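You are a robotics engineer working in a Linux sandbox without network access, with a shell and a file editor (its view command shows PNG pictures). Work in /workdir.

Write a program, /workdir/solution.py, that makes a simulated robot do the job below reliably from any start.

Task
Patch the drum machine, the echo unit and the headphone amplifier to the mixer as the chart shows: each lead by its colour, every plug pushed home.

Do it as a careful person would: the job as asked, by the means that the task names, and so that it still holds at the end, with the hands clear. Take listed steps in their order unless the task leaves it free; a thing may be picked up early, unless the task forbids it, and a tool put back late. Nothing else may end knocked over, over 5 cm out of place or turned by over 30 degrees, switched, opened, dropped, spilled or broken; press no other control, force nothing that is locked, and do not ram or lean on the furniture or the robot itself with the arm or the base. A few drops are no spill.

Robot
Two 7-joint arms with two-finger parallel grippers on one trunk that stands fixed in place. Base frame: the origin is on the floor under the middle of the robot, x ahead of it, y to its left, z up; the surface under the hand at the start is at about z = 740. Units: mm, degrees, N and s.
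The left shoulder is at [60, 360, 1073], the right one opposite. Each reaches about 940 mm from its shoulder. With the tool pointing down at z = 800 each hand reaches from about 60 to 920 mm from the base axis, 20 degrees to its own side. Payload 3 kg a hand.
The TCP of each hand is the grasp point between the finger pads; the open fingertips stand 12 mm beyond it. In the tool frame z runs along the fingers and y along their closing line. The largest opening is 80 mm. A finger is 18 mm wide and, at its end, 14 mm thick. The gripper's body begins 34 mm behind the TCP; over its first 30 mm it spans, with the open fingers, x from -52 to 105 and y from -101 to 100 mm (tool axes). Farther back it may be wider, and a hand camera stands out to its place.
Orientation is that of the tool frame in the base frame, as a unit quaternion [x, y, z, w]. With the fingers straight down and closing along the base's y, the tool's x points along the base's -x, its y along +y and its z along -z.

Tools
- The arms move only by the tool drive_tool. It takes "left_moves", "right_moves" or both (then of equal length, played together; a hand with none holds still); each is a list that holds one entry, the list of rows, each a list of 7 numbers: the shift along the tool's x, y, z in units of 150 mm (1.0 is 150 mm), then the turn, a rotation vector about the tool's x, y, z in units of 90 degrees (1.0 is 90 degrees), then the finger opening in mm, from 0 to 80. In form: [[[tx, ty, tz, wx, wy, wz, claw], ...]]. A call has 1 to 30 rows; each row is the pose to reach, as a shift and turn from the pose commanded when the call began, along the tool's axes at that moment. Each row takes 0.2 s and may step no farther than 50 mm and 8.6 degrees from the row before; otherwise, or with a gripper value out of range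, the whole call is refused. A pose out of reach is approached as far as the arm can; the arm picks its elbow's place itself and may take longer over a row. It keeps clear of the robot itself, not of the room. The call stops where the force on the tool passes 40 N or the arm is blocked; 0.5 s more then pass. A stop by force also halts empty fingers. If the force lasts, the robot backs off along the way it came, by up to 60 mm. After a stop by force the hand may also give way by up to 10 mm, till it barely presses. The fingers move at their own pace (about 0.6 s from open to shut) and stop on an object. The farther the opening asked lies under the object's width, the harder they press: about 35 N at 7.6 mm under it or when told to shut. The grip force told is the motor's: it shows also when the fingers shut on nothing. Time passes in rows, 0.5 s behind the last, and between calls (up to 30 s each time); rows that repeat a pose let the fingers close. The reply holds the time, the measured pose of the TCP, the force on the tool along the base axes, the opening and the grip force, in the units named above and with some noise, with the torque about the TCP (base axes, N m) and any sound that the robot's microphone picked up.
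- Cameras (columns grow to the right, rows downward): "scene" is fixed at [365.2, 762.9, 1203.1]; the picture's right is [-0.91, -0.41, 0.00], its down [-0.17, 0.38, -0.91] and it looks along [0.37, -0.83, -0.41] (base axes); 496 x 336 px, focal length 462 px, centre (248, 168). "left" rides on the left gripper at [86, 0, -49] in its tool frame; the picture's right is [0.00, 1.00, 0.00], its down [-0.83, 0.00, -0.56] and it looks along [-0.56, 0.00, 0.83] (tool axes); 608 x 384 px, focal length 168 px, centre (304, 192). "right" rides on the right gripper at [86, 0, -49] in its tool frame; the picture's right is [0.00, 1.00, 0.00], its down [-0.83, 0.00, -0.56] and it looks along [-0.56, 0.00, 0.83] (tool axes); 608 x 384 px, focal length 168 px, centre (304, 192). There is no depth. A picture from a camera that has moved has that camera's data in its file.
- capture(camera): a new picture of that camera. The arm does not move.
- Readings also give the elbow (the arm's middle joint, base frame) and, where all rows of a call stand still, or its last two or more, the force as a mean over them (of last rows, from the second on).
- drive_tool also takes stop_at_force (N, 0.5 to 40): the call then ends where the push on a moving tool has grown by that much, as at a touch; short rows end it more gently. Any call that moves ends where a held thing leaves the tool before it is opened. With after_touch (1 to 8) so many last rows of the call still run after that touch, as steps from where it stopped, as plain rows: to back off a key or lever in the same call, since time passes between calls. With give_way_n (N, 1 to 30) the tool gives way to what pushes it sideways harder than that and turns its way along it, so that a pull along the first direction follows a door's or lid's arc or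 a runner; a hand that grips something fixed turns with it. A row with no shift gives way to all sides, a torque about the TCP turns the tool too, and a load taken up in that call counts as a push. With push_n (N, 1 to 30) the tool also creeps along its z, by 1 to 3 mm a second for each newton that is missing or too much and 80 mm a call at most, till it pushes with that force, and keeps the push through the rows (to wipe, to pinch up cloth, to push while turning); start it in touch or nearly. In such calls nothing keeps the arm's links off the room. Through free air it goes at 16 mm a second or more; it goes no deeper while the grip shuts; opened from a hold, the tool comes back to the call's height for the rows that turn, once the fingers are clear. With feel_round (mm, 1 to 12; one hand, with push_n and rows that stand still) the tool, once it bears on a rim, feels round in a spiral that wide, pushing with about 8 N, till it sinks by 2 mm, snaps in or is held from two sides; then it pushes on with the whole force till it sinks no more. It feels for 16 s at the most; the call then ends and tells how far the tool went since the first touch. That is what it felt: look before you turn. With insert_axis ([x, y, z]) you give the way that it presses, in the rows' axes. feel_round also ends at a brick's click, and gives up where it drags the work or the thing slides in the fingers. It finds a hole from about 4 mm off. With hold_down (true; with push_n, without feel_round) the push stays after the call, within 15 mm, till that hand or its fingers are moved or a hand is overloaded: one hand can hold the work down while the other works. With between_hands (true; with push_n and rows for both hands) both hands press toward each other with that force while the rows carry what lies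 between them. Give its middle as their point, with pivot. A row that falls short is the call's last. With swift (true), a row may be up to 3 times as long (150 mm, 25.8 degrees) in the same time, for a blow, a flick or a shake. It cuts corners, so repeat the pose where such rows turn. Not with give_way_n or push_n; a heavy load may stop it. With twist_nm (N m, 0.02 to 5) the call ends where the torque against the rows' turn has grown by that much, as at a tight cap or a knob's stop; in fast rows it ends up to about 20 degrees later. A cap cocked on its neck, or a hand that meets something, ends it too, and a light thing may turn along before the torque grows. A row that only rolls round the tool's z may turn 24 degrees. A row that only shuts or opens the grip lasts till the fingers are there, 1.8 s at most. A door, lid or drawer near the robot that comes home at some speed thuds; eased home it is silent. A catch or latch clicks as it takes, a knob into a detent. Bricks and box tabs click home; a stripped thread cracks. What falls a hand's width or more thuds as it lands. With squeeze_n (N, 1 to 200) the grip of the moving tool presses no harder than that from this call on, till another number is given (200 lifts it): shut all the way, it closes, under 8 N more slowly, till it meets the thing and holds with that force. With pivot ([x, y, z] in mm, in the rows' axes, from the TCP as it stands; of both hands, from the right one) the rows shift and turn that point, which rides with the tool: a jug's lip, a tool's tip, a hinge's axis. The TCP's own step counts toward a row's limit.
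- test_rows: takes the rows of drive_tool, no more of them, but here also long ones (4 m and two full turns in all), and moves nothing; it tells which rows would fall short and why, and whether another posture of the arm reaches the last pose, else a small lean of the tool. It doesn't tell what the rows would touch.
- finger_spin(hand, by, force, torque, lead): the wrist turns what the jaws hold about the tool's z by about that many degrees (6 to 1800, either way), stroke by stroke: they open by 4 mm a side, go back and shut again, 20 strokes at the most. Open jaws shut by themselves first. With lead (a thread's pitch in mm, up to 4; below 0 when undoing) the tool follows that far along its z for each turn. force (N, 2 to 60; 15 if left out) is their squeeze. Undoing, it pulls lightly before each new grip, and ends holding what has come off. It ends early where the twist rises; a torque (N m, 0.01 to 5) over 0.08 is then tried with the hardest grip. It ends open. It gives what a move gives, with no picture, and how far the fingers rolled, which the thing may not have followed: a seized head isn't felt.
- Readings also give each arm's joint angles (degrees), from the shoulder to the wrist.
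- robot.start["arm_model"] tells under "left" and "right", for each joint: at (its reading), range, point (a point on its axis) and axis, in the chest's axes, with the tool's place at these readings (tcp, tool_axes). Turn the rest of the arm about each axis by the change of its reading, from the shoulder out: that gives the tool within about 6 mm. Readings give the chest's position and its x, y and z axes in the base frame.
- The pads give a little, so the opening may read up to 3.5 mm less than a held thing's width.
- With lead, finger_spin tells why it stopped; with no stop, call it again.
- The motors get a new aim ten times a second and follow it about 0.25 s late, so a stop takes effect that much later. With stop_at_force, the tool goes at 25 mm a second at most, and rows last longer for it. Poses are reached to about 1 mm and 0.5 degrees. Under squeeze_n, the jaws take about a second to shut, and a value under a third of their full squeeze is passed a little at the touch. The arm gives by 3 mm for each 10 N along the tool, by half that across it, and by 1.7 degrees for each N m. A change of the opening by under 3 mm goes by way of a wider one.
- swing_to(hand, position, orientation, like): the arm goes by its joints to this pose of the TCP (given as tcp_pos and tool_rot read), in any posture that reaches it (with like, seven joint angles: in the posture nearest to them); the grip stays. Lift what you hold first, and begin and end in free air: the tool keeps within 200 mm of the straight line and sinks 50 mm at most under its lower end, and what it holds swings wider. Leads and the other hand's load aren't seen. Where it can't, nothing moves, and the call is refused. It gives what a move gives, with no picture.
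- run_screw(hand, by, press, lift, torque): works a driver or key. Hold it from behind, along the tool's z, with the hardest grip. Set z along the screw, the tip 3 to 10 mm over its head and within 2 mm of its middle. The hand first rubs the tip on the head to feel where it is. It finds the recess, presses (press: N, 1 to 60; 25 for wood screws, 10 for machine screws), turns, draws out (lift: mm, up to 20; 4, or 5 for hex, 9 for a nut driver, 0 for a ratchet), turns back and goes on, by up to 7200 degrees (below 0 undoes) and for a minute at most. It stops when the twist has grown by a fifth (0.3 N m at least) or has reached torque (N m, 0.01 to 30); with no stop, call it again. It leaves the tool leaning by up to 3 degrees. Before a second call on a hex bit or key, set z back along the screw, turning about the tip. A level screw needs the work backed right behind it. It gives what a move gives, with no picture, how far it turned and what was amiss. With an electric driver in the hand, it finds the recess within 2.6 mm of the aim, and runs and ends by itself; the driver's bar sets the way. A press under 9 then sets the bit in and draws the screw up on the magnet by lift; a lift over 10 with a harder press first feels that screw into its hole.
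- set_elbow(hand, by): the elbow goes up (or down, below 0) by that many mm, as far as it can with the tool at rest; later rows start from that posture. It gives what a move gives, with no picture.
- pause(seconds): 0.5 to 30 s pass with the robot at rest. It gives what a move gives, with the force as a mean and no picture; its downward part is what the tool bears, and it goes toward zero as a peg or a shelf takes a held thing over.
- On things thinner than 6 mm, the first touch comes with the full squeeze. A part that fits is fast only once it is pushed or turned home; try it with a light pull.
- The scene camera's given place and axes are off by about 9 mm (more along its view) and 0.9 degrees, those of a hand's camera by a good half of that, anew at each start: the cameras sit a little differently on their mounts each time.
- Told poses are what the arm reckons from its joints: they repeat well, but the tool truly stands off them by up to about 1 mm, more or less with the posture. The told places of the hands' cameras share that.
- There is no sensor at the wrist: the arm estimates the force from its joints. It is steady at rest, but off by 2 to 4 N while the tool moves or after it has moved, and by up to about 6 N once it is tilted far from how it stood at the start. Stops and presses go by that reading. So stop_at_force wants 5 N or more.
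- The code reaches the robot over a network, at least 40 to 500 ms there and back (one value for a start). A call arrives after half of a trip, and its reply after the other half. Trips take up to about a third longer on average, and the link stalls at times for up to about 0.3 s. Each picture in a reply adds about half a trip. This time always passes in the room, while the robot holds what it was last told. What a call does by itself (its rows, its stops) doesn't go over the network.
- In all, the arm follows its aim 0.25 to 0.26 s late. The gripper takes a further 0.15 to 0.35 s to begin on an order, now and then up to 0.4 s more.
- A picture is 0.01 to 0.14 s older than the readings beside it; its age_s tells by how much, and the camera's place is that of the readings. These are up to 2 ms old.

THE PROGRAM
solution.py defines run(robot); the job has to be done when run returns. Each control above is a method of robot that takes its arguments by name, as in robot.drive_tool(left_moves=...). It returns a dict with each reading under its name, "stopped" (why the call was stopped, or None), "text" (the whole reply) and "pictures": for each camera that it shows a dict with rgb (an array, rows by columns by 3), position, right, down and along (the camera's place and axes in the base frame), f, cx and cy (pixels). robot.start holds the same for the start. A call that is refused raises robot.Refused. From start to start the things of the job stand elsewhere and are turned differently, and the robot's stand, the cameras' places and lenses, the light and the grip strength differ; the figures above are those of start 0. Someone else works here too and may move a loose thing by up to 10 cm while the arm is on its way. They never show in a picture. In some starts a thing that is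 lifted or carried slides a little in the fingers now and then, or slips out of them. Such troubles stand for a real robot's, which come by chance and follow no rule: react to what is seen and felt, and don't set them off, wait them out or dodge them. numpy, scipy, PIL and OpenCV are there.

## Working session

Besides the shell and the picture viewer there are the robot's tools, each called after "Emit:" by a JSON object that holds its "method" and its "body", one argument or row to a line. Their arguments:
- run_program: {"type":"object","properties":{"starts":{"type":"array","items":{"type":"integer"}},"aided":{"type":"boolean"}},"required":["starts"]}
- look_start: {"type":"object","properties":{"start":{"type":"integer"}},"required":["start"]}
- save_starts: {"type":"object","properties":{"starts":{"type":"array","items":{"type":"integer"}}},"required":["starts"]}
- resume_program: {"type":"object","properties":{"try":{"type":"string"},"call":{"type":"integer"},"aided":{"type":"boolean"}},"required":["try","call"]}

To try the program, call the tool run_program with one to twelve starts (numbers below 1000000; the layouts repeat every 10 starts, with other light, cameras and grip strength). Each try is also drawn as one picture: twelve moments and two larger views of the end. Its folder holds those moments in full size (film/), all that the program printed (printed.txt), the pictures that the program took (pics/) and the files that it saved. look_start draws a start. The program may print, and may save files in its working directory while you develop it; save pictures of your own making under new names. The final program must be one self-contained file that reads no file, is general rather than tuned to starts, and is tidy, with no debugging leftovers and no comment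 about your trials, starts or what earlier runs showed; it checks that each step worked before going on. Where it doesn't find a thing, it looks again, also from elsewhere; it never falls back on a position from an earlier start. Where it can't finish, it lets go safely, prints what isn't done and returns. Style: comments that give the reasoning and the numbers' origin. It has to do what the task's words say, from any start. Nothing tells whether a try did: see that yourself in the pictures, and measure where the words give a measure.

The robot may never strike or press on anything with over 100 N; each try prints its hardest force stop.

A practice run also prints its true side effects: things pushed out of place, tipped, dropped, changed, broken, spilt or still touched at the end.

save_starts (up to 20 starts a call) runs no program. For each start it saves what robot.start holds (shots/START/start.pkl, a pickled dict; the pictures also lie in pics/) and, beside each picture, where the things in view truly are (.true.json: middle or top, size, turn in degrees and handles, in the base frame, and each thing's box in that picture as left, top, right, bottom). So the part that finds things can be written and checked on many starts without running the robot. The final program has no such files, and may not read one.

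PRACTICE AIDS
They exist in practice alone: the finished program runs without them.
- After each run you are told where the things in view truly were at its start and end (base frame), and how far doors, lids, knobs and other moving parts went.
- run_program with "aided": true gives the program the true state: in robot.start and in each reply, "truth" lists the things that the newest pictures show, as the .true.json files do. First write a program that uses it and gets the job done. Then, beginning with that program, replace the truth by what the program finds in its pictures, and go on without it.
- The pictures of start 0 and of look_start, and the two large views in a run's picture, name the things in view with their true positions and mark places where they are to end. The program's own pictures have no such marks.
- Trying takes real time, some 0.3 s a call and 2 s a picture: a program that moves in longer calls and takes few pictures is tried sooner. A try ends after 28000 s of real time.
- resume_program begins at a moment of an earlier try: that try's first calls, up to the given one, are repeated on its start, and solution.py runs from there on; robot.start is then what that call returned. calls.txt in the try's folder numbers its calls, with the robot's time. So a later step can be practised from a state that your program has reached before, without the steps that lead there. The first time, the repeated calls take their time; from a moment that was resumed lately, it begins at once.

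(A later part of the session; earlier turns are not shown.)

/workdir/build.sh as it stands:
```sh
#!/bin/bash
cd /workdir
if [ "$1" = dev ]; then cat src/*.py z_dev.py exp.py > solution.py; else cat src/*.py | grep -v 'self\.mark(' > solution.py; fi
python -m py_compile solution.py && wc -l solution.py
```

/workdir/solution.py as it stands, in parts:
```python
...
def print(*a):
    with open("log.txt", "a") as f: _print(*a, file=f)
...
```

```bash
cd /workdir && sed -n 1,380p src/g_job.py
```

```text
# ---------------------------------------------------------------- the job

# The chart, back row of jacks first: the hand leans over the front row to reach it.
PATCH = {
    "yellow": (("drum machine", "HAT"), ("mixer", "CH 3")),
    "red": (("drum machine", "KICK"), ("mixer", "CH 1")),
    "orange": (("drum machine", "SNARE"), ("mixer", "CH 2")),
    "green": (("drum machine", "TOM"), ("mixer", "CH 4")),
    "blue": (("echo unit", "IN"), ("mixer", "SEND")),
    "pink": (("headphone amp", "LEFT"), ("mixer", "LEFT")),
    "purple": (("echo unit", "OUT"), ("mixer", "RETURN")),
    "black": (("headphone amp", "RIGHT"), ("mixer", "RIGHT")),
}

# Poses (x, y, z, yaw, pitch, roll) for the left and the right hand that show the desk from many sides.
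SURVEY = [
    ((680, 260, 900, 0, 15, 0), (680, -240, 900, 0, 15, 0)),
    ((690, 90, 900, 0, 15, 0), (690, -420, 900, 0, 15, 0)),
    ((790, 240, 900, 0, 0, 0), (790, -260, 900, 0, 0, 0)),
    ((720, 150, 880, -80, 10, 0), (720, -330, 880, 80, 10, 0)),
    ((700, 230, 920, 60, 10, -15), (700, -300, 920, -60, 10, 15)),
    ((640, 150, 860, 0, -15, 0), (640, -300, 860, 0, -15, 0)),
    ((740, 30, 930, 0, 0, 0), (740, -450, 930, 0, 0, 0)),
    ((740, 350, 930, 0, 0, 0), (740, -130, 930, 0, 0, 0)),
]
CRUISE = DESK + 240.0  # over the loops of plugged leads
LEAN = 22.0            # of the hand as it plugs in: the cable passes the palm, the camera clears the knobs
HOLD = 20.0            # from the barrel's face back to the TCP: the fingertips end 5.5 mm over the panel
TIP_UP = 12.0          # of a plug that is handed over
LEAD = 338.0           # from barrel to barrel
HANDING = -102.0       # where a handed plug's pin points, for the left hand: across the desk, a little to the front


def from_behind(axis, camera):
    """Tool axes that hold a plug as for plugging in, with the camera to the given side of it."""
    camera = unit(camera - axis * (camera @ axis))
    return np.column_stack([camera, np.cross(axis, camera), axis]) @ turn([0, 1, 0], -LEAN)


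def across(axis, toward):
    """Tool axes that pinch a pin from the side, slanting 10 degrees to its barrel, with the camera on the pin's side."""
    toward = unit(toward - axis * (toward @ axis))
    return np.column_stack([axis, np.cross(toward, axis), toward]) @ turn([0, 1, 0], -10)


def on_barrel(width):
    """The pads give a little: the 12 mm barrel reads 11, a pin or a cable 2.5."""
    return 9.3 < width < 12.8


class Job:
    def __init__(self, robot):
        self.arms = Arms(robot)
        self.room = None
        self.missed = {colour: [] for colour in PATCH}        # colour: kinds of grip and places where they failed
        self.ready = set()                                    # leads that were seen to lie handily for their turn
        self.offsets = {hand: np.zeros(3) for hand in HANDS}  # hand: TCP from the hole when the pin is in it

    # ------------------------------------------------------------ getting about

    def route(self, hand, tcp, axes, height=CRUISE):
        """Up, across and down."""
        here, now = self.arms.pose(hand)
        corners = [within_reach(hand, [*here[:2], max(here[2], height)], now),
                   within_reach(hand, [*tcp[:2], max(tcp[2], height)], axes)]
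        return corners + [(np.array(tcp, float), axes)]

    def travel(self, hand, tcp, axes, height=CRUISE):
        self.arms.follow({hand: self.route(hand, tcp, axes, height)})

    def park(self, *hands):
        """Out to the side. The elbow creeps round from move to move, and is put back on top here."""
        places = {hand: np.array([690.0, 520 * SIDE[hand], 1030.0]) for hand in hands}
        self.arms.follow({hand: self.route(hand, places[hand], tool(0)) for hand in hands})
        for hand in hands:
            if abs(self.arms.joints(hand)[2]) > 10:
                self.arms.swing(hand, places[hand], tool(0), like=[-14, 20, 0, 105, 0, 55, -14])

    # ------------------------------------------------------------ looking

    def survey(self, shift):
        views = []
        for poses in SURVEY:
            self.arms.follow({hand: [within_reach(hand, np.add(p[:3], shift), tool(*p[3:]))]
                              for hand, p in zip(HANDS, poses)})
            views += [self.arms.look(hand) for hand in HANDS]
        boxes = find_boxes(views[:4] + views[10:])
        if len(boxes) < len(PANELS):
            raise Trouble("not all four boxes were found")
        self.arms.mounts, self.arms.whites, boxes = calibrate(views, boxes)
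        for view in views:
            view.white = self.arms.whites[view.hand]
        chart = find_chart([views[i] for i in (2, 3, 4, 5, 12, 15)], boxes)
        if chart is None:
            raise Trouble("the chart was not found")
        self.room = Room(boxes, chart, find_desk_edge([views[i] for i in (0, 1, 2, 3, 10, 11)], boxes))

    def scan(self, hand, places):
        """Look down at the desk from these places of the TCP."""
        views = []
        self.arms.opening[hand] = 80.0
        for place in places:
            self.travel(hand, *within_reach(hand, place, tool(0)), place[2] if views else CRUISE)
            views.append(self.arms.look(hand))
        return views

    def loose_plugs(self, views, colour, low, high):
        """Without the plugs that are in, the chart's print, and dark things beyond the desk or a lead's length."""
        room, tethered = self.room, len(self.open_ends(colour)) == 1

        def from_boxes(points):
            return np.min([box.distance(points) for box in room.boxes.values()], 0)

        def possible(points):
            fine = (room.chart.distance(points) > 8) & room.on_desk(points, 10)
            for key, plugged in room.plugged.items():
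                gap = np.linalg.norm(points - room.jack(key) - BARREL * UP, axis=-1)
                fine &= (gap > 45) & (gap < LEAD - 30) if plugged == colour else gap > 22
            if colour == "black":
                # Shadows and the edges of dark casings pass for it.
                fine &= (from_boxes(points) > 14) & (tethered | (points[..., 2] < LYING + 25))
            return fine
        # A plug that has fallen among the patched leads shows only in part, and matches less well.
        plugs = find_plugs(views, room.boxes, colour, low, high, possible, 0.4 if tethered else 0.7)
        # One that stands pin down on a panel is in a jack, even where none is expected.
        return [plug for plug in plugs if plug.axis[2] > -0.85 or from_boxes(plug.at(BARREL)) > 6]

    def search(self, hand, colour, jack, wide):
        """The loose plugs of a colour and the views that show them: first where the lead is likely to lie."""
        side, edge = SIDE[hand], self.room.edge
        places = [(790, jack[1] + side * out, DESK + 180) for out in (270, 160, 30, -110)]
        views, ys = self.scan(hand, places), [place[1] for place in places]
        plugs = self.loose_plugs(views, colour, (edge, min(ys) - 130, LYING), (980, max(ys) + 130, LYING + 20))
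        if wide or not plugs:
            ys = jack[1] + side * np.array([-200, -70, 60, 190, 320])
            views += self.scan(hand, [(660, y, CRUISE) for y in ys] + [(780, y, CRUISE) for y in ys[::-2]])
            for box in self.room.boxes.values():
                self.room.track(box, [v for v in views if np.linalg.norm(v.eye - box.middle) < 300])
            plugs = self.loose_plugs(views, colour, (edge, jack[1] - 450, LYING), (980, jack[1] + 450, DESK + 100))
        if not plugs:
            raise Trouble(f"no loose {colour} plug in sight")
        return plugs, views

    # ------------------------------------------------------------ a lead under a box

    def trapping_box(self, views, colour, plugs):
        """The box that stands on this lead, its side, and how far from its back the cable goes in; or None."""
        if colour == "black":
            return None  # the shadow along a casing would pass for it
        depths = np.arange(0.0, 90)
        for box, side in itertools.product(self.room.boxes.values(), (-1, 1)):
            # One plug lies beside the box, and its cable heads for it.
            if not any(box.distance(p.middle) < 170 and side * box.local(p.middle)[1] > box.half[1]
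                       and box.local(p.middle)[0] < box.half[0] and side * p.axis[1] > 0 for p in plugs):
                continue
            wall = np.array([[box.place(box.half[0] - d, side * (box.half[1] + out)) for d in depths] for out in (4, 6)])
            wall[..., 2] = DESK + 2
            shown = agreed(seen_in(views, self.room.boxes, colour, [colour_maps(v)[colour] for v in views], wall)).mean(0)
            # Short of the foot's middle, 12 mm in, a cable slides out by itself.
            if shown.max() - np.median(shown) > 0.3 and shown.argmax() > 8:
                return box, side, depths[shown.argmax()]
        return None

    def free_lead(self, box, side, depth):
        """One hand tips the box up by a plug that is home in it, while the other sweeps the cable out behind."""
        arms, hand = self.arms, "left" if side > 0 else "right"
        helper, ahead = OTHER[hand], heading(box.yaw)
        handles = [key for key in self.room.plugged if key[0] == box.name]
        if not handles:
            raise Trouble(f"the {box.name} stands on a lead and has no plug yet to lift it by")
        jack = self.room.jack(max(handles, key=lambda key: box.panel["jacks"][key[1]][0]))
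        tips = box.place(box.half[0] - depth - 38, side * (box.half[1] + 20))
        stroke = [finger_pose(tips + way * ahead, tool(box.yaw - 90 * side, -25), DESK - 3) for way in (0, depth + 56)]
        # The sweeping arm turns its elbow outward, or the other arm would keep off from it.
        above = np.array([*stroke[0][0][:2], CRUISE])
        self.travel(hand, above, stroke[0][1])
        arms.swing(hand, above, stroke[0][1], like=[-26, 17, 35, 117, 21, 47, -96])
        self.touch_down(hand, *stroke[0])
        axes, tcp = tool(box.yaw, -LEAN), jack + HOLD * UP
        arms.opening[helper] = 26.0
        self.travel(helper, tcp + 40 * UP - 45 * ahead, axes)
        arms.follow({helper: [(tcp + 8 * UP - 22 * ahead, axes), (tcp, axes)]}, step=8)
        try:
            if not on_barrel(arms.grip(helper, 0)):
                raise Trouble("the standing plug was missed")
            # The box tips 9 degrees on its front feet, 12 mm in from the edge. The plug has some
            # 8 degrees of play in its jack, so the hand rolls by more to bring the far corner up too.
            feet = box.place(12 - box.half[0], 0, DESK - box.middle[2])
            tip = turn(heading(box.yaw + 90), -9)
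            roll = turn(ahead, 13 * side) @ tip
            arms.move(helper, feet + tip @ (jack - feet) + roll @ (HOLD * UP), roll @ axes, step=3)
            self.mark("lifted", *HANDS)
            self.sweep(hand, stroke)
            self.mark("shifted", hand)
        finally:
            if self.holds(helper):
                arms.move(helper, tcp + 2 * UP, axes, step=3)
                arms.feel(helper, -14 * UP, 14)
        self.let_go(helper)
        self.park(helper)
        self.lift_off(hand, ahead)
        self.mark("back", hand)

    # ------------------------------------------------------------ taking a plug from the desk

    def touch_down(self, hand, tcp, axes):
        self.arms.opening[hand] = 0.0
        self.travel(hand, *within_reach(hand, tcp - 24 * axes[:, 2], axes))
        self.arms.feel(hand, tcp - self.arms.pose(hand)[0], 6, step=1.5)

    def sweep(self, hand, poses):
        """From a touch of the desk along the poses, 1.2 mm over it: the rubber pads stick where they rub."""
        arms = self.arms
        rise = (arms.pose(hand)[0][2] - poses[0][0][2] + 1.2) * UP
        arms.move(hand, poses[0][0] + rise, poses[0][1])
        for tcp, axes in poses[1:]:
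            for _ in range(4):
                if not arms.drive({hand: arms.path(hand, [(tcp + rise, axes)], 5)[:30]}, stop_at_force=12)["stopped"]:
                    break
                self.mark("rubbed", hand)
                arms.move(hand, arms.pose(hand)[0] + 1.5 * UP)
                rise += 0.8 * UP

    def lift_off(self, hand, stroke):
        tcp, axes = self.arms.pose(hand)
        self.arms.follow({hand: [within_reach(hand, tcp - 4 * unit(stroke) + up * UP, axes) for up in (10, 60)]}, step=14)

    def rake(self, hand, poses):
        self.touch_down(hand, *poses[0])
        self.sweep(hand, poses)
        self.mark("raked", hand)
        self.lift_off(hand, poses[-1][0] - poses[0][0])

    def other_plugs(self, views, colour, near, reach):
        return [plug for other in PATCH if other != colour and self.open_ends(other) for plug in
                self.loose_plugs(views, other, [*near[:2] - reach, LYING], [*near[:2] + reach, LYING + 5])]

    def take(self, hand, colour, grasp, grips, clutter, overhead, fussy=False):
        """Look at the plug from close by too, grip its barrel and lift it a little; returns the grasp as it was made."""
        arms = self.arms
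        self.missed[colour].append((grips, grasp.plug.middle))
        arms.opening[hand] = grasp.opening
        self.travel(hand, *within_reach(hand, grasp.tcp - 105 * grasp.axes[:, 2], grasp.axes))
        views = [arms.look(hand)]
        arms.move(hand, *within_reach(hand, grasp.tcp - 42 * grasp.axes[:, 2], grasp.axes))
        views.append(arms.look(hand))
        low, high = grasp.plug.middle - [18, 18, 10], grasp.plug.middle + [18, 18, 10]
        plugs = self.loose_plugs(views + overhead, colour, np.maximum(low, [0, -np.inf, LYING]), high)
        if not plugs:
            raise Trouble(f"the {colour} plug is not where it seemed from afar")
        if fussy and covered(views, self.room.boxes, colour, plugs[0]):
            raise Trouble(f"another lead lies across the {colour} plug")
        # Fingertips that stay 4.7 mm up pass over another lead's cable, and still have the barrel's flank.
        spares = (4.7, 1.5) if grips is square_grips and crowded(views, self.room.boxes, colour, plugs[0]) else (1.5,)
        plan = next(filter(None, (choose_grasp(self.room, hand, plugs[0], grips, clutter, spare) for spare in spares)), None)
        self.mark("note", "spares", spares, plugs[0].middle, plugs[0].score, plan and (plan[0], plan[1].tcp, plan[1].opening))
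        if not plan:
            raise Trouble(f"the {colour} plug lies less handily than it seemed from afar")
        grasp = plan[1]
        others = self.other_plugs(views + overhead, colour, plugs[0].middle, np.array([70, 110]))
        start = run_up(self.room, hand, grasp, others)
        self.mark("note", "run up", np.linalg.norm(start - grasp.tcp), *[o.middle - plugs[0].middle for o in others])
        arms.opening[hand] = grasp.opening
        if arms.misses(hand, arms.pose(hand)[0], grasp.axes):
            # A new turn of the hand is made clear of the boxes.
            self.travel(hand, *within_reach(hand, start - 105 * grasp.axes[:, 2], grasp.axes), DESK + 130)
        arms.move(hand, *within_reach(hand, start - 42 * grasp.axes[:, 2], grasp.axes))
        arms.move(hand, start - 14 * grasp.axes[:, 2], grasp.axes, step=12)
        # Sliding in from beyond the pin, a finger shoves a plug that lies too close out of the way.
        for goal in (start, grasp.tcp) if np.any(start != grasp.tcp) else (start,):
            arms.feel(hand, goal - arms.pose(hand)[0], 12)
            if np.linalg.norm(arms.pose(hand)[0] - goal) > 5:
                raise Trouble(f"the fingers met something beside the {colour} plug")
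        if len(spares) > 1:
            arms.settle(hand, grasp.tcp, grasp.axes)
        width = arms.grip(hand, 0)
        self.mark("note", "width", width)
        if not (on_barrel(width) if grips is square_grips else self.holds(hand)):
            arms.grip(hand, grasp.opening)
            raise Trouble(f"the fingers did not shut on the {colour} barrel alone")
        self.mark("taken", hand)
        self.missed[colour] = []
        tcp, axes = arms.pose(hand)
        grasp.held.middle += (grasp.tcp - tcp) @ axes * [1, 0, 1]
        arms.move(hand, tcp + 20 * UP, step=10)
        return grasp

    def untried(self, colour, plugs, grips):
        return [plug for plug in plugs if not any(
            kind is grips and np.linalg.norm(plug.middle - place) < 12 for kind, place in self.missed[colour])]

    def bring_in(self, colour, plugs, views, later, must=True):
        """Move a lead that lies awkwardly, by either plug and with either hand; False if there is no way to.
        If it must be moved, it may also be laid out anew or be pushed."""
        arms, room, taker = self.arms, self.room, self.near_hand(colour)
        plugs = sorted(plugs[:2], key=lambda plug: (room.arched(plug.middle), -SIDE[taker] * plug.middle[1]))
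        clutter, free = clutter_measure(views, room.boxes, colour), len(self.open_ends(colour)) == 2
        for plug, hand in itertools.product(self.untried(colour, plugs, askew_grips), (taker, OTHER[taker])):
            plan = choose_grasp(room, hand, plug, askew_grips, clutter)
            others = plan and self.other_plugs(views, colour, plug.middle, np.array([180, 230]))
            way = plan and free and choose_place(room, later, hand, taker, plan[1], plug.axis, others, clutter)
            self.mark("note", "bring", hand, plug.middle, plan and (round(plan[0], 1), plan[1].angles), way and way[-1][0])
            if way or must and plan and (hand == taker or not free):
                break
        else:
            stroke = must and choose_stroke(room, taker, room.in_the_open(plugs))
            if stroke:
                self.missed[colour] = []
                self.rake(taker, stroke)
            return bool(stroke)
        if hand != taker:
            self.park(taker)
        grasp = self.take(hand, colour, plan[1], askew_grips, clutter, views)
        # Held across its corners, the barrel has kept its direction.
        axis = grasp.axes @ grasp.held.axis if arms.width(hand) < 15 else grasp.plug.axis
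        way = free and choose_place(room, later, hand, taker, grasp, axis, others, clutter)
        if way:
            tcp, axes = way[-1]
            self.mark("note", "place", tcp, lean_and_yaw(hand, axes, 0))
            arms.follow({hand: way + [(tcp - 5 * UP, axes)]}, step=12)
            self.mark("placed", hand)
            arms.grip(hand, grasp.opening + 6)
            arms.move(hand, *within_reach(hand, tcp - 45 * axes[:, 2], axes), step=14)
        if not way or hand != taker:
            self.recover(colour)
        return True

    def make_ready(self, first):
        """Before a lead is patched, move those that lie awkwardly and would then be harder to get at.
        This is put off for as long as may be, so that they do not come to lie on top of earlier ones."""
        room, hand, views = self.room, self.near_hand(first), None
        ys = room.middle + SIDE[hand] * np.arange(500, 0, -120)
        soon = later = room.with_lead(first, PATCH[first])
        for colour in PATCH:
            if colour == first or self.near_hand(colour) != hand or len(self.open_ends(colour)) < 2:
                continue
            for _ in range(4 * (colour not in self.ready)):
                try:
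                    seen, views = views or self.scan(hand, [(790, y, DESK + 180) for y in ys]), None
                    plugs = self.loose_plugs(seen, colour, (room.edge, ys.min() - 130, LYING), (980, ys.max() + 130, LYING + 20))
                    self.mark("ready", colour=colour, plugs=plugs)
                    if any(handy(later, hand, plug, 5, 6.5) for plug in plugs):
                        self.ready.add(colour)
                    if (colour in self.ready or fetch_cost(soon, hand, plugs) < fetch_cost(room, hand, plugs) + 1
                            or self.trapping_box(seen, colour, plugs)
                            or not self.bring_in(colour, room.in_the_open(plugs), seen, later)):
                        views = seen
                        break
                except Trouble as trouble:
                    print(f"{colour} lead: {trouble}")
                    self.mark("trouble", *HANDS)
                    self.recover(colour)
            later = later.with_lead(colour, PATCH[colour])

    # ------------------------------------------------------------ turning it in the hand

    def retake(self, hand, plug, axes, opening=28.0):
        """Take the barrel from behind, as for plugging in, while the other hand holds the pin."""
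        arms, helper = self.arms, OTHER[hand]
        tcp = plug.at(BARREL - HOLD)
        arms.opening[hand] = opening
        arms.move(hand, *within_reach(hand, tcp + 40 * axes[:, 0] - 35 * axes[:, 2], axes))
        self.mark("behind", hand, helper)
        arms.move(hand, tcp, axes, step=10)
        arms.settle(hand, tcp, axes)
        if not on_barrel(arms.grip(hand, 0)):
            arms.grip(hand, 28)
            raise Trouble("the plug was not taken from the other hand")
        arms.grip(helper, 30)
        self.mark("retaken", hand, helper)
        tcp, axes = arms.pose(helper)
        arms.move(helper, tcp - 50 * axes[:, 2], step=20)
        arms.move(helper, tcp - 150 * axes[:, 2])

    def regrip(self, hand, held, rise, place):
        """A plug from the desk lies across the fingers. The other hand holds its pin while this one
        comes again from behind. The pin is turned a quarter in between, so that each hand's closing
        centres it in one direction."""
```

```bash
cd /workdir && sed -n 381,760p src/g_job.py; cat z_dev.py
```

```text
        arms, helper, side = self.arms, OTHER[hand], SIDE[hand]
        yaw = HANDING * side
        plug = Plug(place, -tool(yaw, 90 - TIP_UP)[:, 2])
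        slant = np.degrees(np.arctan2(held.axis[0], held.axis[2]))
        # The helper's camera keeps to the side where the first hand's camera is not.
        if slant < 0:
            showing, holding = tool(yaw, -90 - TIP_UP - slant), tool(yaw, 90 - TIP_UP)
        else:
            showing, holding = tool(yaw + 180, 90 + TIP_UP - slant), tool(yaw + 180, TIP_UP - 90)
        turned, behind = tool(yaw, 90 - TIP_UP) @ turn(UP, -90 * side), from_behind(plug.axis, UP)
        shown = place - showing @ held.middle
        arms.skirt(hand, [within_reach(hand, p, arms.pose(hand)[1]) for p in rise] + [(shown, showing)])
        if not on_barrel(arms.width(hand)):
            raise Trouble("the plug slipped out")
        arms.opening[helper] = 30.0
        arms.follow({helper: [(plug.at(150), holding), (plug.at(80), holding)]})
        plug.middle = arms.pose(hand)[0] + arms.pose(hand)[1] @ held.middle
        self.mark("shown", hand, helper)
        gap = self.pinch(helper, plug.at(BARREL + 12), holding, plug.axis)
        arms.grip(hand, 40)
        self.mark("vise", hand, helper)
        vise, clear = arms.pose(helper)[0], plug.at(-95) + 110 * UP
        arms.follow({hand: [within_reach(hand, *pose) for pose in (
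            (shown - 45 * showing[:, 2], showing), (clear, showing), (clear, behind))]})
        arms.move(helper, vise, turned)
        self.retake(hand, Plug(arms.pose(helper)[0] - (BARREL + 12 + gap) * plug.axis, plug.axis), behind)

    def pinch(self, hand, tcp, axes, axis):
        """Shut on a pin; at tcp the fingers would touch the barrel's face. Returns their likely gap to it."""
        arms, opening = self.arms, self.arms.opening[hand]
        # If the fingers shut on the barrel's edge, the plug sticks out farther than thought.
        for gap in (2.5, 6.0, 10.0):
            arms.move(hand, tcp + gap * axis, axes, step=14)
            arms.settle(hand, tcp + gap * axis, axes)
            if 1.2 < arms.grip(hand, 0) < 6:
                return max(gap - 2, 2.5)
            missed = arms.width(hand) <= 1.2
            arms.grip(hand, opening)
            if missed:
                break
        raise Trouble("the second hand missed the pin")

    def find_hanging(self, hand, colour, near):
        """With the camera level with the plug and looking away from the robot, the plain wall is behind it.

        A plug that moves by 3 mm between two looks seems 7 mm off, half the length of the pads. The error changes
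        sign with the order of the looks, so the hand goes to and fro until two pairs of them agree.
        """
        arms, side, views, plug = self.arms, -SIDE[hand], [], None
        arms.opening[hand] = 80.0
        for sight, yaw in ((56, 78), (20, 65)) * 5:
            axes = tool(side * yaw, -80)
            arms.move(hand, near - 135 * heading(side * sight) + 5 * UP - axes @ CAMERA, axes)
            views = views[-1:] + [arms.look(hand)]
            if len(views) == 2:
                found = find_plugs(views, self.room.boxes, colour, near - 55, near + 55, least=0.5)
                self.mark("plans", plugs=found, plans=[])
                if not found:
                    raise Trouble(f"the hanging {colour} plug is not in sight")
                if plug and np.linalg.norm(found[0].middle - plug.middle) < 2.5:
                    return found[0]
                plug = found[0]
        raise Trouble(f"the hanging {colour} plug does not come to rest")

    def catch(self, hand, colour):
        """The lead hangs from one hand, and the other takes its lower plug by the pin; returns it in that hand's axes."""
        arms, helper, side = self.arms, OTHER[hand], SIDE[hand]
        waiting = (np.array([590.0, -90 * side, DESK + 400]), tool(65 * side, -80))
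        for attempt in range(3):
            top, holding = within_reach(hand, [700 - 10 * attempt, 10 * side * attempt, DESK + 640], arms.pose(hand)[1])
            arms.follow({hand: [(top - 66 * UP, holding)], helper: [waiting]}, step=28)
            # The lead swings and creeps for seconds before it hangs plumb; a slow rise gives it that time.
            arms.move(hand, top, step=1.6)
            if not on_barrel(arms.width(hand)):
                raise Trouble("the plug slipped out")
            try:
                # The cable bends down over 60 mm.
                plug = self.find_hanging(helper, colour, arms.pose(hand)[0] + [5, 60 * side, -298])
                axes = across(plug.axis, heading(90 * side))
                # The pads' middle lies 4 mm beyond the TCP, and a finger's flank 10 mm from its middle line at that slant.
                tcp = plug.at(BARREL + 10) - 4 * axes[:, 2]
                arms.opening[helper] = 36.0
                arms.follow({helper: [(tcp - 90 * axes[:, 2], axes), (tcp - 30 * axes[:, 2], axes)]})
                self.pinch(helper, tcp, axes, plug.axis)
                self.mark("caught", helper)
                tcp, axes = arms.pose(helper)
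                arms.move(hand, tcp + [-20, 10 * side, 210], step=24)
                if not self.holds(helper):
                    raise Trouble("the pin slipped out")
                return Plug((plug.middle - tcp) @ axes * [1, 0, 1], plug.axis @ axes * [1, 0, 1])
            except Trouble as trouble:
                print(f"{colour} lead: {trouble}")
                arms.grip(helper, 50)
                tcp, axes = arms.pose(helper)
                arms.move(helper, tcp - 70 * axes[:, 2], step=20)
        raise Trouble(f"the lower {colour} plug was not caught")

    def carry(self, hand, key):
        """Bring both ends to the jack, never more than 260 mm apart: one hand pin down, the other beside it."""
        arms, helper, side = self.arms, OTHER[hand], SIDE[hand]
        jack, axes = self.room.jack(key), tool(self.room.boxes[key[0]].yaw, -LEAN)
        vise, waiting = arms.pose(helper)[0], tool(78 * side, -45)
        # The helper keeps farther from the robot, so that the cable stays behind the first hand.
        arms.follow({hand: [(vise + [-60, 70 * side, 140], axes)], helper: [(vise + [20, -70 * side, 10], waiting)]})
        self.mark("carried", hand, helper)
        for place, helper_height in (([-30, 0, 290], 260), ([-70, 0, 200], 185)):
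            arms.follow({hand: [(jack + place, axes)],
                         helper: [within_reach(helper, jack + [25, -205 * side, helper_height], waiting)]})
        self.mark("carried", hand, helper)

    def hand_back(self, hand, colour, held, jack):
        """The helper brings the caught plug over its jack, and the first hand takes it."""
        arms, helper = self.arms, OTHER[hand]
        place, axes = within_reach(helper, jack + [20, 0, 185], arms.pose(helper)[1])
        # The plug's place is best known along the helper's closing line, so the first hand closes across that.
        axis = axes @ held.axis
        behind = from_behind(axis, -np.sign(axes[0, 1]) * axes[:, 1])
        arms.opening[hand] = 50.0
        arms.move(hand, place - 110 * axis + 60 * behind[:, 0], behind)
        arms.move(helper, place, axes)
        if not self.holds(helper):
            raise Trouble("the plug slipped out")
        tcp, axes = arms.pose(helper)
        plug, outward = Plug(tcp + axes @ held.middle, axis), behind[:, 1] * np.sign(behind[:, 1] @ axes[:, 2])
        arms.move(hand, *within_reach(hand, plug.at(BARREL - HOLD) + 40 * behind[:, 0] - 35 * behind[:, 2], behind))
        # The pin may have slid along the helper's pads. A finger has 27 mm of room toward the helper's palm.
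        shift = shift_seen(arms.look(hand), colour, plug, outward)
        self.mark("note", "shift", shift)
        plug.middle += (shift or 0) * outward
        self.retake(hand, plug, behind, 50.0 if shift is None else float(np.clip(2 * (27 + shift), 26, 40)))

    # ------------------------------------------------------------ plugging in

    def aim(self, hand, key, anchor):
        """Bring the plug over its jack, pin down, and find the hole; returns it and the tool's axes.

        Coming down on a patched lead would press it over the jack. So the hand comes down in front of the
        leads' loops and pushes them back. It crosses them nearer to the lead's other end, at anchor, for slack,
        but comes down 215 mm from there: from that far the cable rises into one arch, and does not sag onto the panel.
        """
        arms, box, jack = self.arms, self.room.boxes[key[0]], self.room.jack(key)
        axes, ahead, top = tool(box.yaw, -LEAN), heading(box.yaw), jack + 0.2 * (anchor - jack) + 200 * UP
        span, low = (jack - anchor) * [1, 1, 0], jack - 70 * ahead + 85 * UP
        far = low + max(215 - np.linalg.norm(span), 0) * unit(span)
        corners = [within_reach(hand, place, axes) for place in (top, top - 70 * ahead, far, low)]
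        if arms.pose(hand)[0][0] < jack[0] - 40:
            del corners[0]
        known = False
        for height, yaw in ((50, 0), (60, 14), (60, -14)):
            corners.append(within_reach(hand, jack - 30 * ahead + (HOLD + PIN + height) * UP, tool(box.yaw + yaw, -LEAN)))
            arms.follow({hand: corners}, step=24)
            if not on_barrel(arms.width(hand)) or arms.opening[OTHER[hand]] == 0 and not self.holds(OTHER[hand]):
                raise Trouble("the plug slipped out")
            self.mark("hover", hand)
            known |= self.room.track(box, [arms.look(hand)], lost=yaw != 0)
            axes, jack, corners = tool(box.yaw + yaw, -LEAN), self.room.jack(key), []
            arms.move(hand, jack + (HOLD + PIN + 22) * UP, axes, step=16)
            hole = centre_jack(arms.look(hand), jack, 9.0)
            if hole is not None:
                box.middle += hole - jack
                return hole, axes
        # A cable hides the hole. The box's other jacks tell where it is; a box with a plug in it has been seen lately.
        if known or any(name == box.name for name, _ in self.room.plugged):
            return jack, axes
        raise Trouble(f"{key[1]} of the {key[0]} is not in sight")

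    def push_home(self, hand, hole, axes, off):
        """Lower the pin into the hole and push until the jack snaps, at about 10 N; False if it does not."""
        arms = self.arms

        def short():
            return arms.pose(hand)[0][2] - hole[2] - HOLD

        def snapped(reply):
            self.mark("push", hand, reply=reply, hole=hole)
            return "snap" in str(reply.get("heard"))

        arms.settle(hand, hole + self.offsets[hand] + off + (HOLD + PIN + 9) * UP, axes, 0.4)
        home = snapped(arms.feel(hand, -(short() + 4) * UP, 8))
        if not home and short() > 5:
            down = list(map(float, -UP @ axes))
            home = snapped(arms.drive({hand: [arms.pose(hand)] * 2}, push_n=16, feel_round=6, insert_axis=down))
            if not home and short() > 7:
                return False
        home = snapped(arms.feel(hand, -(max(short(), 0) + 14) * UP, 16)) or home
        if not home:
            # The fingertips may have met the panel first: take the barrel higher up.
            arms.grip(hand, 18)
            arms.move(hand, arms.pose(hand)[0] + 6 * UP, step=4)
            return on_barrel(arms.grip(hand, 0)) and snapped(arms.feel(hand, -20 * UP, 22))
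        # The two arms' small errors put each pin off the TCP in much the same way.
        self.offsets[hand] += np.clip((arms.pose(hand)[0] - hole - self.offsets[hand]) * [1, 1, 0], -2, 2) / 2
        return True

    def let_go(self, hand):
        """Back off a standing plug toward the robot, where its cable is not, and rise."""
        arms = self.arms
        arms.grip(hand, 20)
        tcp, axes = arms.pose(hand)
        arms.move(hand, tcp - 30 * axes[:, 2], step=10)
        arms.follow({hand: [(tcp - 90 * axes[:, 2], axes), within_reach(hand, [tcp[0] - 35, tcp[1], CRUISE], tool(0))]})

    # ------------------------------------------------------------ lead by lead

    def near_hand(self, colour):
        outer, inner = PATCH[colour]
        return "left" if self.room.jack(outer)[1] > self.room.jack(inner)[1] else "right"

    def open_ends(self, colour):
        return [key for key in PATCH[colour] if key not in self.room.plugged]

    def anchor(self, colour):
        """The jack that holds the lead, or else the first one that it goes to."""
        return self.room.jack(min(PATCH[colour], key=lambda key: key not in self.room.plugged))

    def plug_one(self, colour, wide, fussy):
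        """Patch this lead, or clear the way for that. Look far and wide for it, and be fussy about the grasp, if so told."""
        room, hand, ends = self.room, self.near_hand(colour), self.open_ends(colour)
        side, tethered, anchor = SIDE[hand], len(ends) == 1, self.anchor(colour)
        if abs(self.arms.joints(hand)[2]) > 40:
            self.park(hand)
        plugs, views = self.search(hand, colour, anchor, wide)
        trap = not tethered and self.trapping_box(views, colour, plugs)
        if trap:
            return self.free_lead(*trap)
        clutter = clutter_measure(views, room.boxes, colour)
        plans = [choose_grasp(room, hand, plug, square_grips, clutter) for plug in self.untried(colour, plugs, square_grips)]
        plans = [(cost + 15 * (1 - grasp.plug.score), grasp) for cost, grasp in filter(None, plans)]
        self.mark("plans", plugs=plugs, plans=plans)
        # Under a patched lead the hand may hook it and drag its box along, so that is the last resort.
        in_the_open = [plan for plan in plans if not room.arched(plan[1].tcp)]
        if not in_the_open or fussy and not tethered and not any(handy(room, hand, plug, 5, 6.5) for plug in plugs):
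            if self.bring_in(colour, room.in_the_open(plugs) if plans else plugs, views, room, must=not in_the_open):
                return None
        if not plans:
            self.missed[colour] = []
            raise Trouble("the plug lies where the hand cannot get at it")
        grasp = min(in_the_open or plans, key=lambda plan: plan[0])[1]
        held = self.take(hand, colour, grasp, square_grips, clutter, views, fussy).held
        x, y, _ = tcp = self.arms.pose(hand)[0]
        if tethered:
            # Straight up, clear of the patched leads; the cable is long enough for that.
            place = np.array([min(anchor[0] + 20, 710), np.clip(anchor[1], -300, 300), DESK + 290])
            self.regrip(hand, held, [(x, y, DESK + 220)], place)
        else:
            # The cable stays behind the boxes until it hangs free, unless a box is in the way there.
            if all(box.local(tcp)[0] > box.half[0] or abs(box.local(tcp)[1]) > box.half[1] for box in room.boxes.values()):
                x = max(x, room.back() + 45)
            self.regrip(hand, held, [(x, y, DESK + up) for up in (120, 370, 570)], np.array([640.0, 180 * side, DESK + 580]))
            # The outer end goes first. The other way round, the cable would curl under the second plug.
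            caught = self.catch(hand, colour)
            self.carry(hand, ends[0])
            self.plug_in(hand, colour, ends[0])
            self.hand_back(hand, colour, caught, room.jack(ends[1]))
        self.park(OTHER[hand])
        return self.plug_in(hand, colour, ends[-1])

    def plug_in(self, hand, colour, key):
        # The barrel can sit off only across the pads' width, which lies along the box's depth.
        for off in (0, 0, 6, -6):
            hole, axes = self.aim(hand, key, self.anchor(colour))
            if self.push_home(hand, hole, axes, off * heading(self.room.boxes[key[0]].yaw)):
                self.room.plugged[key] = colour
                self.let_go(hand)
                self.mark("left", hand)
                return
            self.arms.move(hand, self.arms.pose(hand)[0] + 60 * UP, step=10)
        raise Trouble(f"the {colour} plug did not go into {key[1]}")

    def holds(self, hand):
        return self.arms.opening[hand] == 0 and self.arms.width(hand) > 1.2

    def lay_down(self, hand, colour):
        """Put the held lead on the desk, stretched out as far as it is free."""
        room, side, free = self.room, SIDE[hand], len(self.open_ends(colour)) == 2
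        outer, inner = map(room.jack, PATCH[colour])
        if hand != self.near_hand(colour):
            # The helper reaches no farther than the mixer, and stays over its plugs.
            spots, axes = [(room.back() + 55, inner[1] + 40 * side, DESK + 120)], tool(-78 * side, -45)
        else:
            # A free lead is laid from front to back, beyond the ends of the others.
            lane = room.middle + 525 * side
            spots = [(660, lane, DESK + 300), (820, lane, DESK + 48)] if free else [
                (outer[0], outer[1] + 50 * side, CRUISE), (room.back() + 40, outer[1] + 160 * side, DESK + 130),
                (room.back() + 55, outer[1] + 180 * side, DESK + 48)]
            # The hand slants toward its shoulder, to reach that far.
            axes = tool(bearing(shoulder(hand) - spots[-1]), 20)
        spots = [within_reach(hand, spot, axes) for spot in spots]
        self.arms.skirt(hand, self.route(hand, *spots[0], DESK + 570 if free else CRUISE) + spots[1:])

    def recover(self, colour):
        """Lay down whatever is held, and bring both hands clear."""
        arms = self.arms
        keeper = max((hand for hand in HANDS if self.holds(hand)), key=arms.width, default=None)
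        for hand in sorted(HANDS, key=lambda hand: hand == keeper):
            for attempt in range(3):
                try:
                    if hand == keeper and attempt < 2 and self.holds(hand):
                        self.lay_down(hand, colour)
                    if arms.opening[hand] == 0:
                        arms.grip(hand, max(arms.width(hand) + 14, 24))
                    tcp, axes = arms.pose(hand)
                    arms.move(hand, *within_reach(hand, tcp - 70 * axes[:, 2] + 30 * attempt * UP, axes), step=14)
                    self.park(hand)
                    break
                except Trouble as trouble:
                    print(f"The {hand} hand was held up on its way clear: {trouble}")

    def inspect(self):
        """Look at all panels once more: a jack whose hole shows in two pictures has lost its plug."""
        for hand in HANDS:
            keys = [key for key, colour in self.room.plugged.items() if self.near_hand(colour) == hand]
            ys = [self.room.jack(key)[1] for key in keys]
            views = self.scan(hand, [(660, y, CRUISE) for y in np.linspace(min(ys), max(ys), 4)]) if keys else []
            self.park(hand)
            for key in keys:
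                if sum(shows_open(view, self.room.jack(key)) for view in views) > 1:
                    print(f"{key[1]} of the {key[0]} is open again")
                    del self.room.plugged[key]

    def patch_all(self, most_steps):
        """A lead that has failed three times waits for the others, which may be what is in its way.
        The lead whose jacks are in front of its own waits with it."""
        column = {colour: PANELS[box]["jacks"][label][1] for colour, (_, (box, label)) in PATCH.items()}
        setbacks, steps, wide, last = dict.fromkeys(column.values(), 0), dict.fromkeys(PATCH, 0), False, None
        while todo := [colour for colour in PATCH if self.open_ends(colour) and steps[colour] < most_steps]:
            colour = min(todo, key=lambda colour: setbacks[column[colour]] // 3)
            steps[colour] += 1
            try:
                if last and self.near_hand(last) != self.near_hand(colour):
                    self.park(self.near_hand(last))
                if steps[colour] == 1:
                    self.make_ready(colour)
                self.plug_one(colour, wide and colour == last, fussy=steps[colour] < 3)
                wide = False
            except Trouble as trouble:
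                print(f"{colour} lead: {trouble}")
                self.mark("trouble", *HANDS)
                self.recover(colour)
                setbacks[column[colour]] += 1
                wide = True
            last = colour


def run(robot):
    job = Job(robot)
    try:
        for shift in ((0, 0, 0), (-25, 45, 25), (-25, -45, 25)):
            try:
                job.survey(shift)
                break
            except Trouble as trouble:
                print(f"Looking over the desk: {trouble}")
        job.park(*HANDS)
        if job.room is None:
            print("Not done: the boxes were not found, so no lead is patched.")
            return
        for most_steps in (9, 5):
            job.patch_all(most_steps)
            job.park(*HANDS)
            job.inspect()
            if not any(map(job.open_ends, PATCH)):
                print("All eight leads are patched.")
                return
    except Trouble as trouble:
        print(f"The arms were held up: {trouble}")
    for colour in PATCH:
        for box, label in job.open_ends(colour) if job.room else PATCH[colour]:
            print(f"Not done: the {colour} lead is not in {label} of the {box}.")


# ======== development hooks
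import pickle, time, traceback
np.set_printoptions(precision=1, suppress=True, linewidth=200)
N = [0]
_print = print
def print(*a):
    with open("log.txt", "a") as f: _print(*a, file=f)
_look = Arms.look
def dump(name, obj):
    pickle.dump(obj, open(name, "wb"))
def vstate(v):
    return dict(rgb=v.rgb.astype(np.uint8), f=v.f, centre=v.centre, told_eye=v.told_eye, told_axes=v.told_axes, hand=v.hand, tcp=v.tcp,
                tool=v.tool, opening=v.opening, white=v.white, eye=v.eye, axes=v.axes)
def look(self, hand, tag=""):
    v = _look(self, hand); N[0] += 1
    import sys
    tag = tag or sys._getframe(1).f_code.co_name.strip("<>")
    v.truth = self.told.get("truth"); v.name = f"v{N[0]:03d}_{hand[0]}_{tag}"
    dump(v.name + ".pkl", dict(vstate(v), truth=v.truth, told={k: x for k, x in self.told.items() if k not in ("pictures", "arm_model", "truth", "text")}))
    return v
Arms.look = look
def scene(self, tag):
    p = self.arms.call("capture", camera="scene")["pictures"]["scene"]
    cv2.imwrite(f"s{N[0]:03d}_{tag}.png", np.asarray(p["rgb"])[..., ::-1])
def mark(self, tag, *hands, **more):
    T = f"t={self.arms.told['t']:.0f} c={CALLS[0]}"
    if tag == "plans":
        print("  plugs", *[f"{p.middle} b{bearing(p.axis):.0f} z{p.axis[2]:.2f} s{p.score:.2f};" for p in more["plugs"]], "plans", *[f"{c:.1f} {g.tcp} {lean_and_yaw('left', g.axes, 0).round()};" for c, g in more["plans"]], T)
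        return
    if tag == "ready":
        dump(f"state{CALLS[0]:04d}.pkl", state(self))
        return print("== ready", more["colour"], *[f"{p.middle} b{bearing(p.axis):.0f} s{p.score:.2f};" for p in more["plugs"]], T, f"v={N[0]}")
    if tag == "note":
        return print("  note", *hands)
    if tag == "push":
        r = more["reply"]; h = hands[0]
        print("  push", self.arms.pose(h)[0] - more["hole"] - HOLD * UP, r[h + "_ft_force"], "stop" if r["stopped"] else "", "SNAP" if "snap" in str(r.get("heard")) else "", T)
        return
    if tag == "rubbed": print("  rubbed", T)
    if tag in MARKS:
        for h in hands:
            v = self.arms.look(h, tag)
            near = [t for t in (v.truth or []) if "jack plug" in t["name"] and np.linalg.norm(np.array(t["centre"]) - v.tcp) < 35]
            print(f"  [{v.name} {T} w={self.arms.width(h):.1f} F={self.arms.told[h + '_ft_force']} M={self.arms.told[h + '_wrist_torque']} q3={self.arms.joints(h)[2]}]", *[((np.array(t["centre"]) - v.tcp) @ v.tool, t["yaw"], t["tilt"]) for t in near])
    if tag in SCENES:
        scene(self, tag)
CALLS = [0]
_call = Arms.call
def call(self, control, **a):
    reply = _call(self, control, **a)
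    CALLS[0] += 1
    if reply.get("heard") and "snap" not in reply["heard"]: print("  !", reply["heard"], reply["t"], CALLS[0])
    if control == "swing_to": print("  swing", a["hand"], np.array(self.joints(a["hand"])), reply["stopped"])
    return reply
Arms.call = call
_plug_one = Job.plug_one
def plug_one(self, colour, wide, fussy):
    print(f"== {colour} {self.open_ends(colour)[0][1]} wide={wide} t={self.arms.told['t']:.0f} c={CALLS[0]} v={N[0]}")
    dump(f"state{CALLS[0]:04d}.pkl", state(self))
    return _plug_one(self, colour, wide, fussy)
Job.plug_one = plug_one
def state(job):
    r = job.room
    return dict(boxes={n: (b.middle.tolist(), float(b.yaw)) for n, b in r.boxes.items()}, chart=(r.chart.foot.tolist(), float(r.chart.yaw)), edge=float(r.edge), plugged=dict(r.plugged),
                mounts={h: m.tolist() for h, m in job.arms.mounts.items()}, whites={h: m.tolist() for h, m in job.arms.whites.items()}, opening={h: float(o) for h, o in job.arms.opening.items()})
def restore(job, d):
    job.room = Room({n: Box(n, *p) for n, p in d["boxes"].items()}, Chart(*d["chart"]), d["edge"]); job.room.plugged = d["plugged"]
    job.arms.mounts = {h: np.array(m) for h, m in d["mounts"].items()}; job.arms.whites = {h: np.array(m, np.float32) for h, m in d["whites"].items()}; job.arms.opening = d["opening"]
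for _n in ("free_lead", "rake", "aim", "lay_down"):
    def _w(self, *a, _f=getattr(Job, _n), _n=_n):
        print("  " + _n, *[x.name if isinstance(x, Box) else [p[0] for p in x[::3]] if isinstance(x, list) else x[:, 2] if getattr(x, "shape", 0) == (3, 3) else x for x in a])
        return _f(self, *a)
    setattr(Job, _n, _w)
Job.mark = mark
def saveroom(job):
    r = job.room
    dump("room.pkl", dict(boxes={n: (b.middle, b.yaw) for n, b in r.boxes.items()}, chart=(r.chart.foot, r.chart.yaw), edge=r.edge, mounts=job.arms.mounts, whites=job.arms.whites))
_track = Room.track
def track(self, box, views, lost=False):
    old = np.append(box.middle, box.yaw); seen = _track(self, box, views, lost); d = np.append(box.middle, box.yaw) - old
    if np.abs(d).max() > 2.5: print("  track", box.name, d)
    return seen
Room.track = track
MARKS = "trouble".split(); SCENES = "trouble".split()
_survey = Job.survey
def survey(self, shift):
    _survey(self, shift); saveroom(self)
Job.survey = survey
_run = run
def run(robot):
    try:
        _run(robot)
    finally:
        _print(open("log.txt").read().splitlines()[-1][:100])
```

```bash
cd /workdir && cp -r src src_v8 && ./build.sh && awk 'length>120 {print FILENAME":"FNR": "length}' src/*.py | grep -v xxx | wc -l; grep -nE '^.{121,}$' src/*.py | grep -v 'self\.mark('; python -m pyflakes solution.py 2>&1 | head; python - <<'E'
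import ast,re
s=open('/workdir/solution.py').read(); t=ast.parse(s)
names=[n.id for n in ast.walk(t) if isinstance(n,ast.Name) and isinstance(n.ctx,ast.Load)]+[n.attr for n in ast.walk(t) if isinstance(n,ast.Attribute) and isinstance(n.ctx,ast.Load)]
for n in ast.walk(t):
    if isinstance(n,(ast.FunctionDef,ast.ClassDef)) and n.name not in names and not n.name.startswith('__'): print('unused def',n.name)
    if isinstance(n,ast.FunctionDef):
        loads={m.id for m in ast.walk(n) if isinstance(m,ast.Name) and isinstance(m.ctx,ast.Load)}
        st={m.id for m in ast.walk(n) if isinstance(m,ast.Name) and isinstance(m.ctx,ast.Store)}|{a.arg for a in n.args.args}
        u=st-loads-{'_','self'}
        if u: print(n.name,'unused',u)
    if isinstance(n,ast.Attribute) and isinstance(n.ctx,ast.Store) and n.attr not in names: print('attr',n.attr)
for n in t.body:
    if isinstance(n,ast.Assign):
        for m in ast.walk(n):
            if isinstance(m,ast.Name) and isinstance(m.ctx,ast.Store) and m.id not in names: print('const',m.id)
E
```

```text
1790 solution.py
35
src/c_leads.py:104:                vivid = ramp(relative[..., 1], 1.15, 1.55) * ramp(chroma / np.maximum(rgb / relative @ own, 1), 1.1, 1.4)
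src/c_leads.py:251:        if plug.score > least and possible(plug.middle) and all(np.linalg.norm(plug.middle - p.middle) > 20 for p in plugs):
src/c_leads.py:265:        found = [view.sample(shown, plug.at(slide) + shift * line + marks @ frame).mean() for marks in (inside, outside)]
src/d_room.py:83:            knobs = np.linalg.norm(np.maximum(np.abs(box.local(points) - [-45, 0, 0]) - [23, box.half[1], 15], 0), axis=-1)
src/d_room.py:95:        return point[0] > self.back() - 50 and any(min(ys) - 45 < point[1] < max(ys) + 45 for ys in ends.values() if len(ys) > 1)
src/e_arms.py:47:    """Tool axes as a lean (rotation vector) from straight down, after a yaw that counts turns as the last joint does."""
src/e_arms.py:67:                           for s in (-1, 1) for ys, z in (([0, 7, 14], 12), ([0, 16], -4), ([8, 24], -20), ([30], -31))])
src/e_arms.py:84:    balls, inward = wrist + np.multiply.outer([0, 50, 100, 160], to_elbow), SIDE[hand] * unit(np.cross(to_elbow, axes[:, 2]))
src/e_arms.py:151:        paths = {hand: [poses[(k + 1) * len(poses) // (count + 1)] for k in range(count)] for hand, poses in paths.items()}
src/f_grasp.py:32:    for turned, twist, lean, roll in itertools.product((0, 180), range(-24, 25, 8), range(-40, 41, 10), range(-8, 9, 4)):
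src/f_grasp.py:37:            cost = (twist / 12) ** 2 + ((back - least - 8) / 22) ** 2 + (lean / 40) ** 2 + (roll / 5) ** 2 + turned / 150
src/f_grasp.py:50:    best, floor = None, max([DESK] + [box.middle[2] + 1 for box in room.boxes.values() if box.distance(plug.middle - 30 * UP) < 0])
src/f_grasp.py:77:    """The way for a hand that holds a plug, pointing along axis, to where it will be handy for the taker in the later room."""
src/f_grasp.py:87:            way = [(grasp.tcp + k * (goal - start) + 20 * UP, tool(*grasp.angles + k * k * change)) for k in (0.35, 0.7, 1)]
src/f_grasp.py:88:            if all(in_reach(hand, *pose) and arm_gap(room, hand, pose[0] - 5 * UP, pose[1], grasp.opening) > 4 for pose in way):
src/f_grasp.py:109:    along = [start + far * heading(bearing(plug.axis) + angle) for far in (140, 100, 60) for angle in (0, 15, -15, 30, -30)]
src/f_grasp.py:133:        spots = plug.at(np.linspace(-9, 9, 4))[:, None] + np.multiply.outer([*outs, *-outs], unit(np.cross(UP, plug.axis)))
src/f_grasp.py:143:    spots = plug.at(np.arange(-15, 13, 3))[:, None] + np.multiply.outer(np.arange(-5, 6), unit(np.cross(UP, plug.axis))) + 6 * UP
src/f_grasp.py:145:        shown = agreed(seen_in(views, boxes, None, [colour_maps(v)[other] - colour_maps(v)[colour] for v in views], spots), 0.01)
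src/g_job.py:43:    """Tool axes that pinch a pin from the side, slanting 10 degrees to its barrel, with the camera on the pin's side."""
src/g_job.py:158:            wall = np.array([[box.place(box.half[0] - d, side * (box.half[1] + out)) for d in depths] for out in (4, 6)])
src/g_job.py:160:            shown = agreed(seen_in(views, self.room.boxes, colour, [colour_maps(v)[colour] for v in views], wall)).mean(0)
src/g_job.py:228:        self.arms.follow({hand: [within_reach(hand, tcp - 4 * unit(stroke) + up * UP, axes) for up in (10, 60)]}, step=14)
src/g_job.py:241:        """Look at the plug from close by too, grip its barrel and lift it a little; returns the grasp as it was made."""
src/g_job.py:257:        plan = next(filter(None, (choose_grasp(self.room, hand, plugs[0], grips, clutter, spare) for spare in spares)), None)
src/g_job.py:342:                    plugs = self.loose_plugs(seen, colour, (room.edge, ys.min() - 130, LYING), (980, ys.max() + 130, LYING + 20))
src/g_job.py:446:        """The lead hangs from one hand, and the other takes its lower plug by the pin; returns it in that hand's axes."""
src/g_job.py:460:                # The pads' middle lies 4 mm beyond the TCP, and a finger's flank 10 mm from its middle line at that slant.
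src/g_job.py:530:            corners.append(within_reach(hand, jack - 30 * ahead + (HOLD + PIN + height) * UP, tool(box.yaw + yaw, -LEAN)))
src/g_job.py:597:        """Patch this lead, or clear the way for that. Look far and wide for it, and be fussy about the grasp, if so told."""
src/g_job.py:607:        plans = [choose_grasp(room, hand, plug, square_grips, clutter) for plug in self.untried(colour, plugs, square_grips)]
src/g_job.py:627:            if all(box.local(tcp)[0] > box.half[0] or abs(box.local(tcp)[1]) > box.half[1] for box in room.boxes.values()):
src/g_job.py:629:            self.regrip(hand, held, [(x, y, DESK + up) for up in (120, 370, 570)], np.array([640.0, 180 * side, DESK + 580]))
python3.13: No module named pyflakes
askew_grips unused {'plug'}
unused def run
unused def on_level
```

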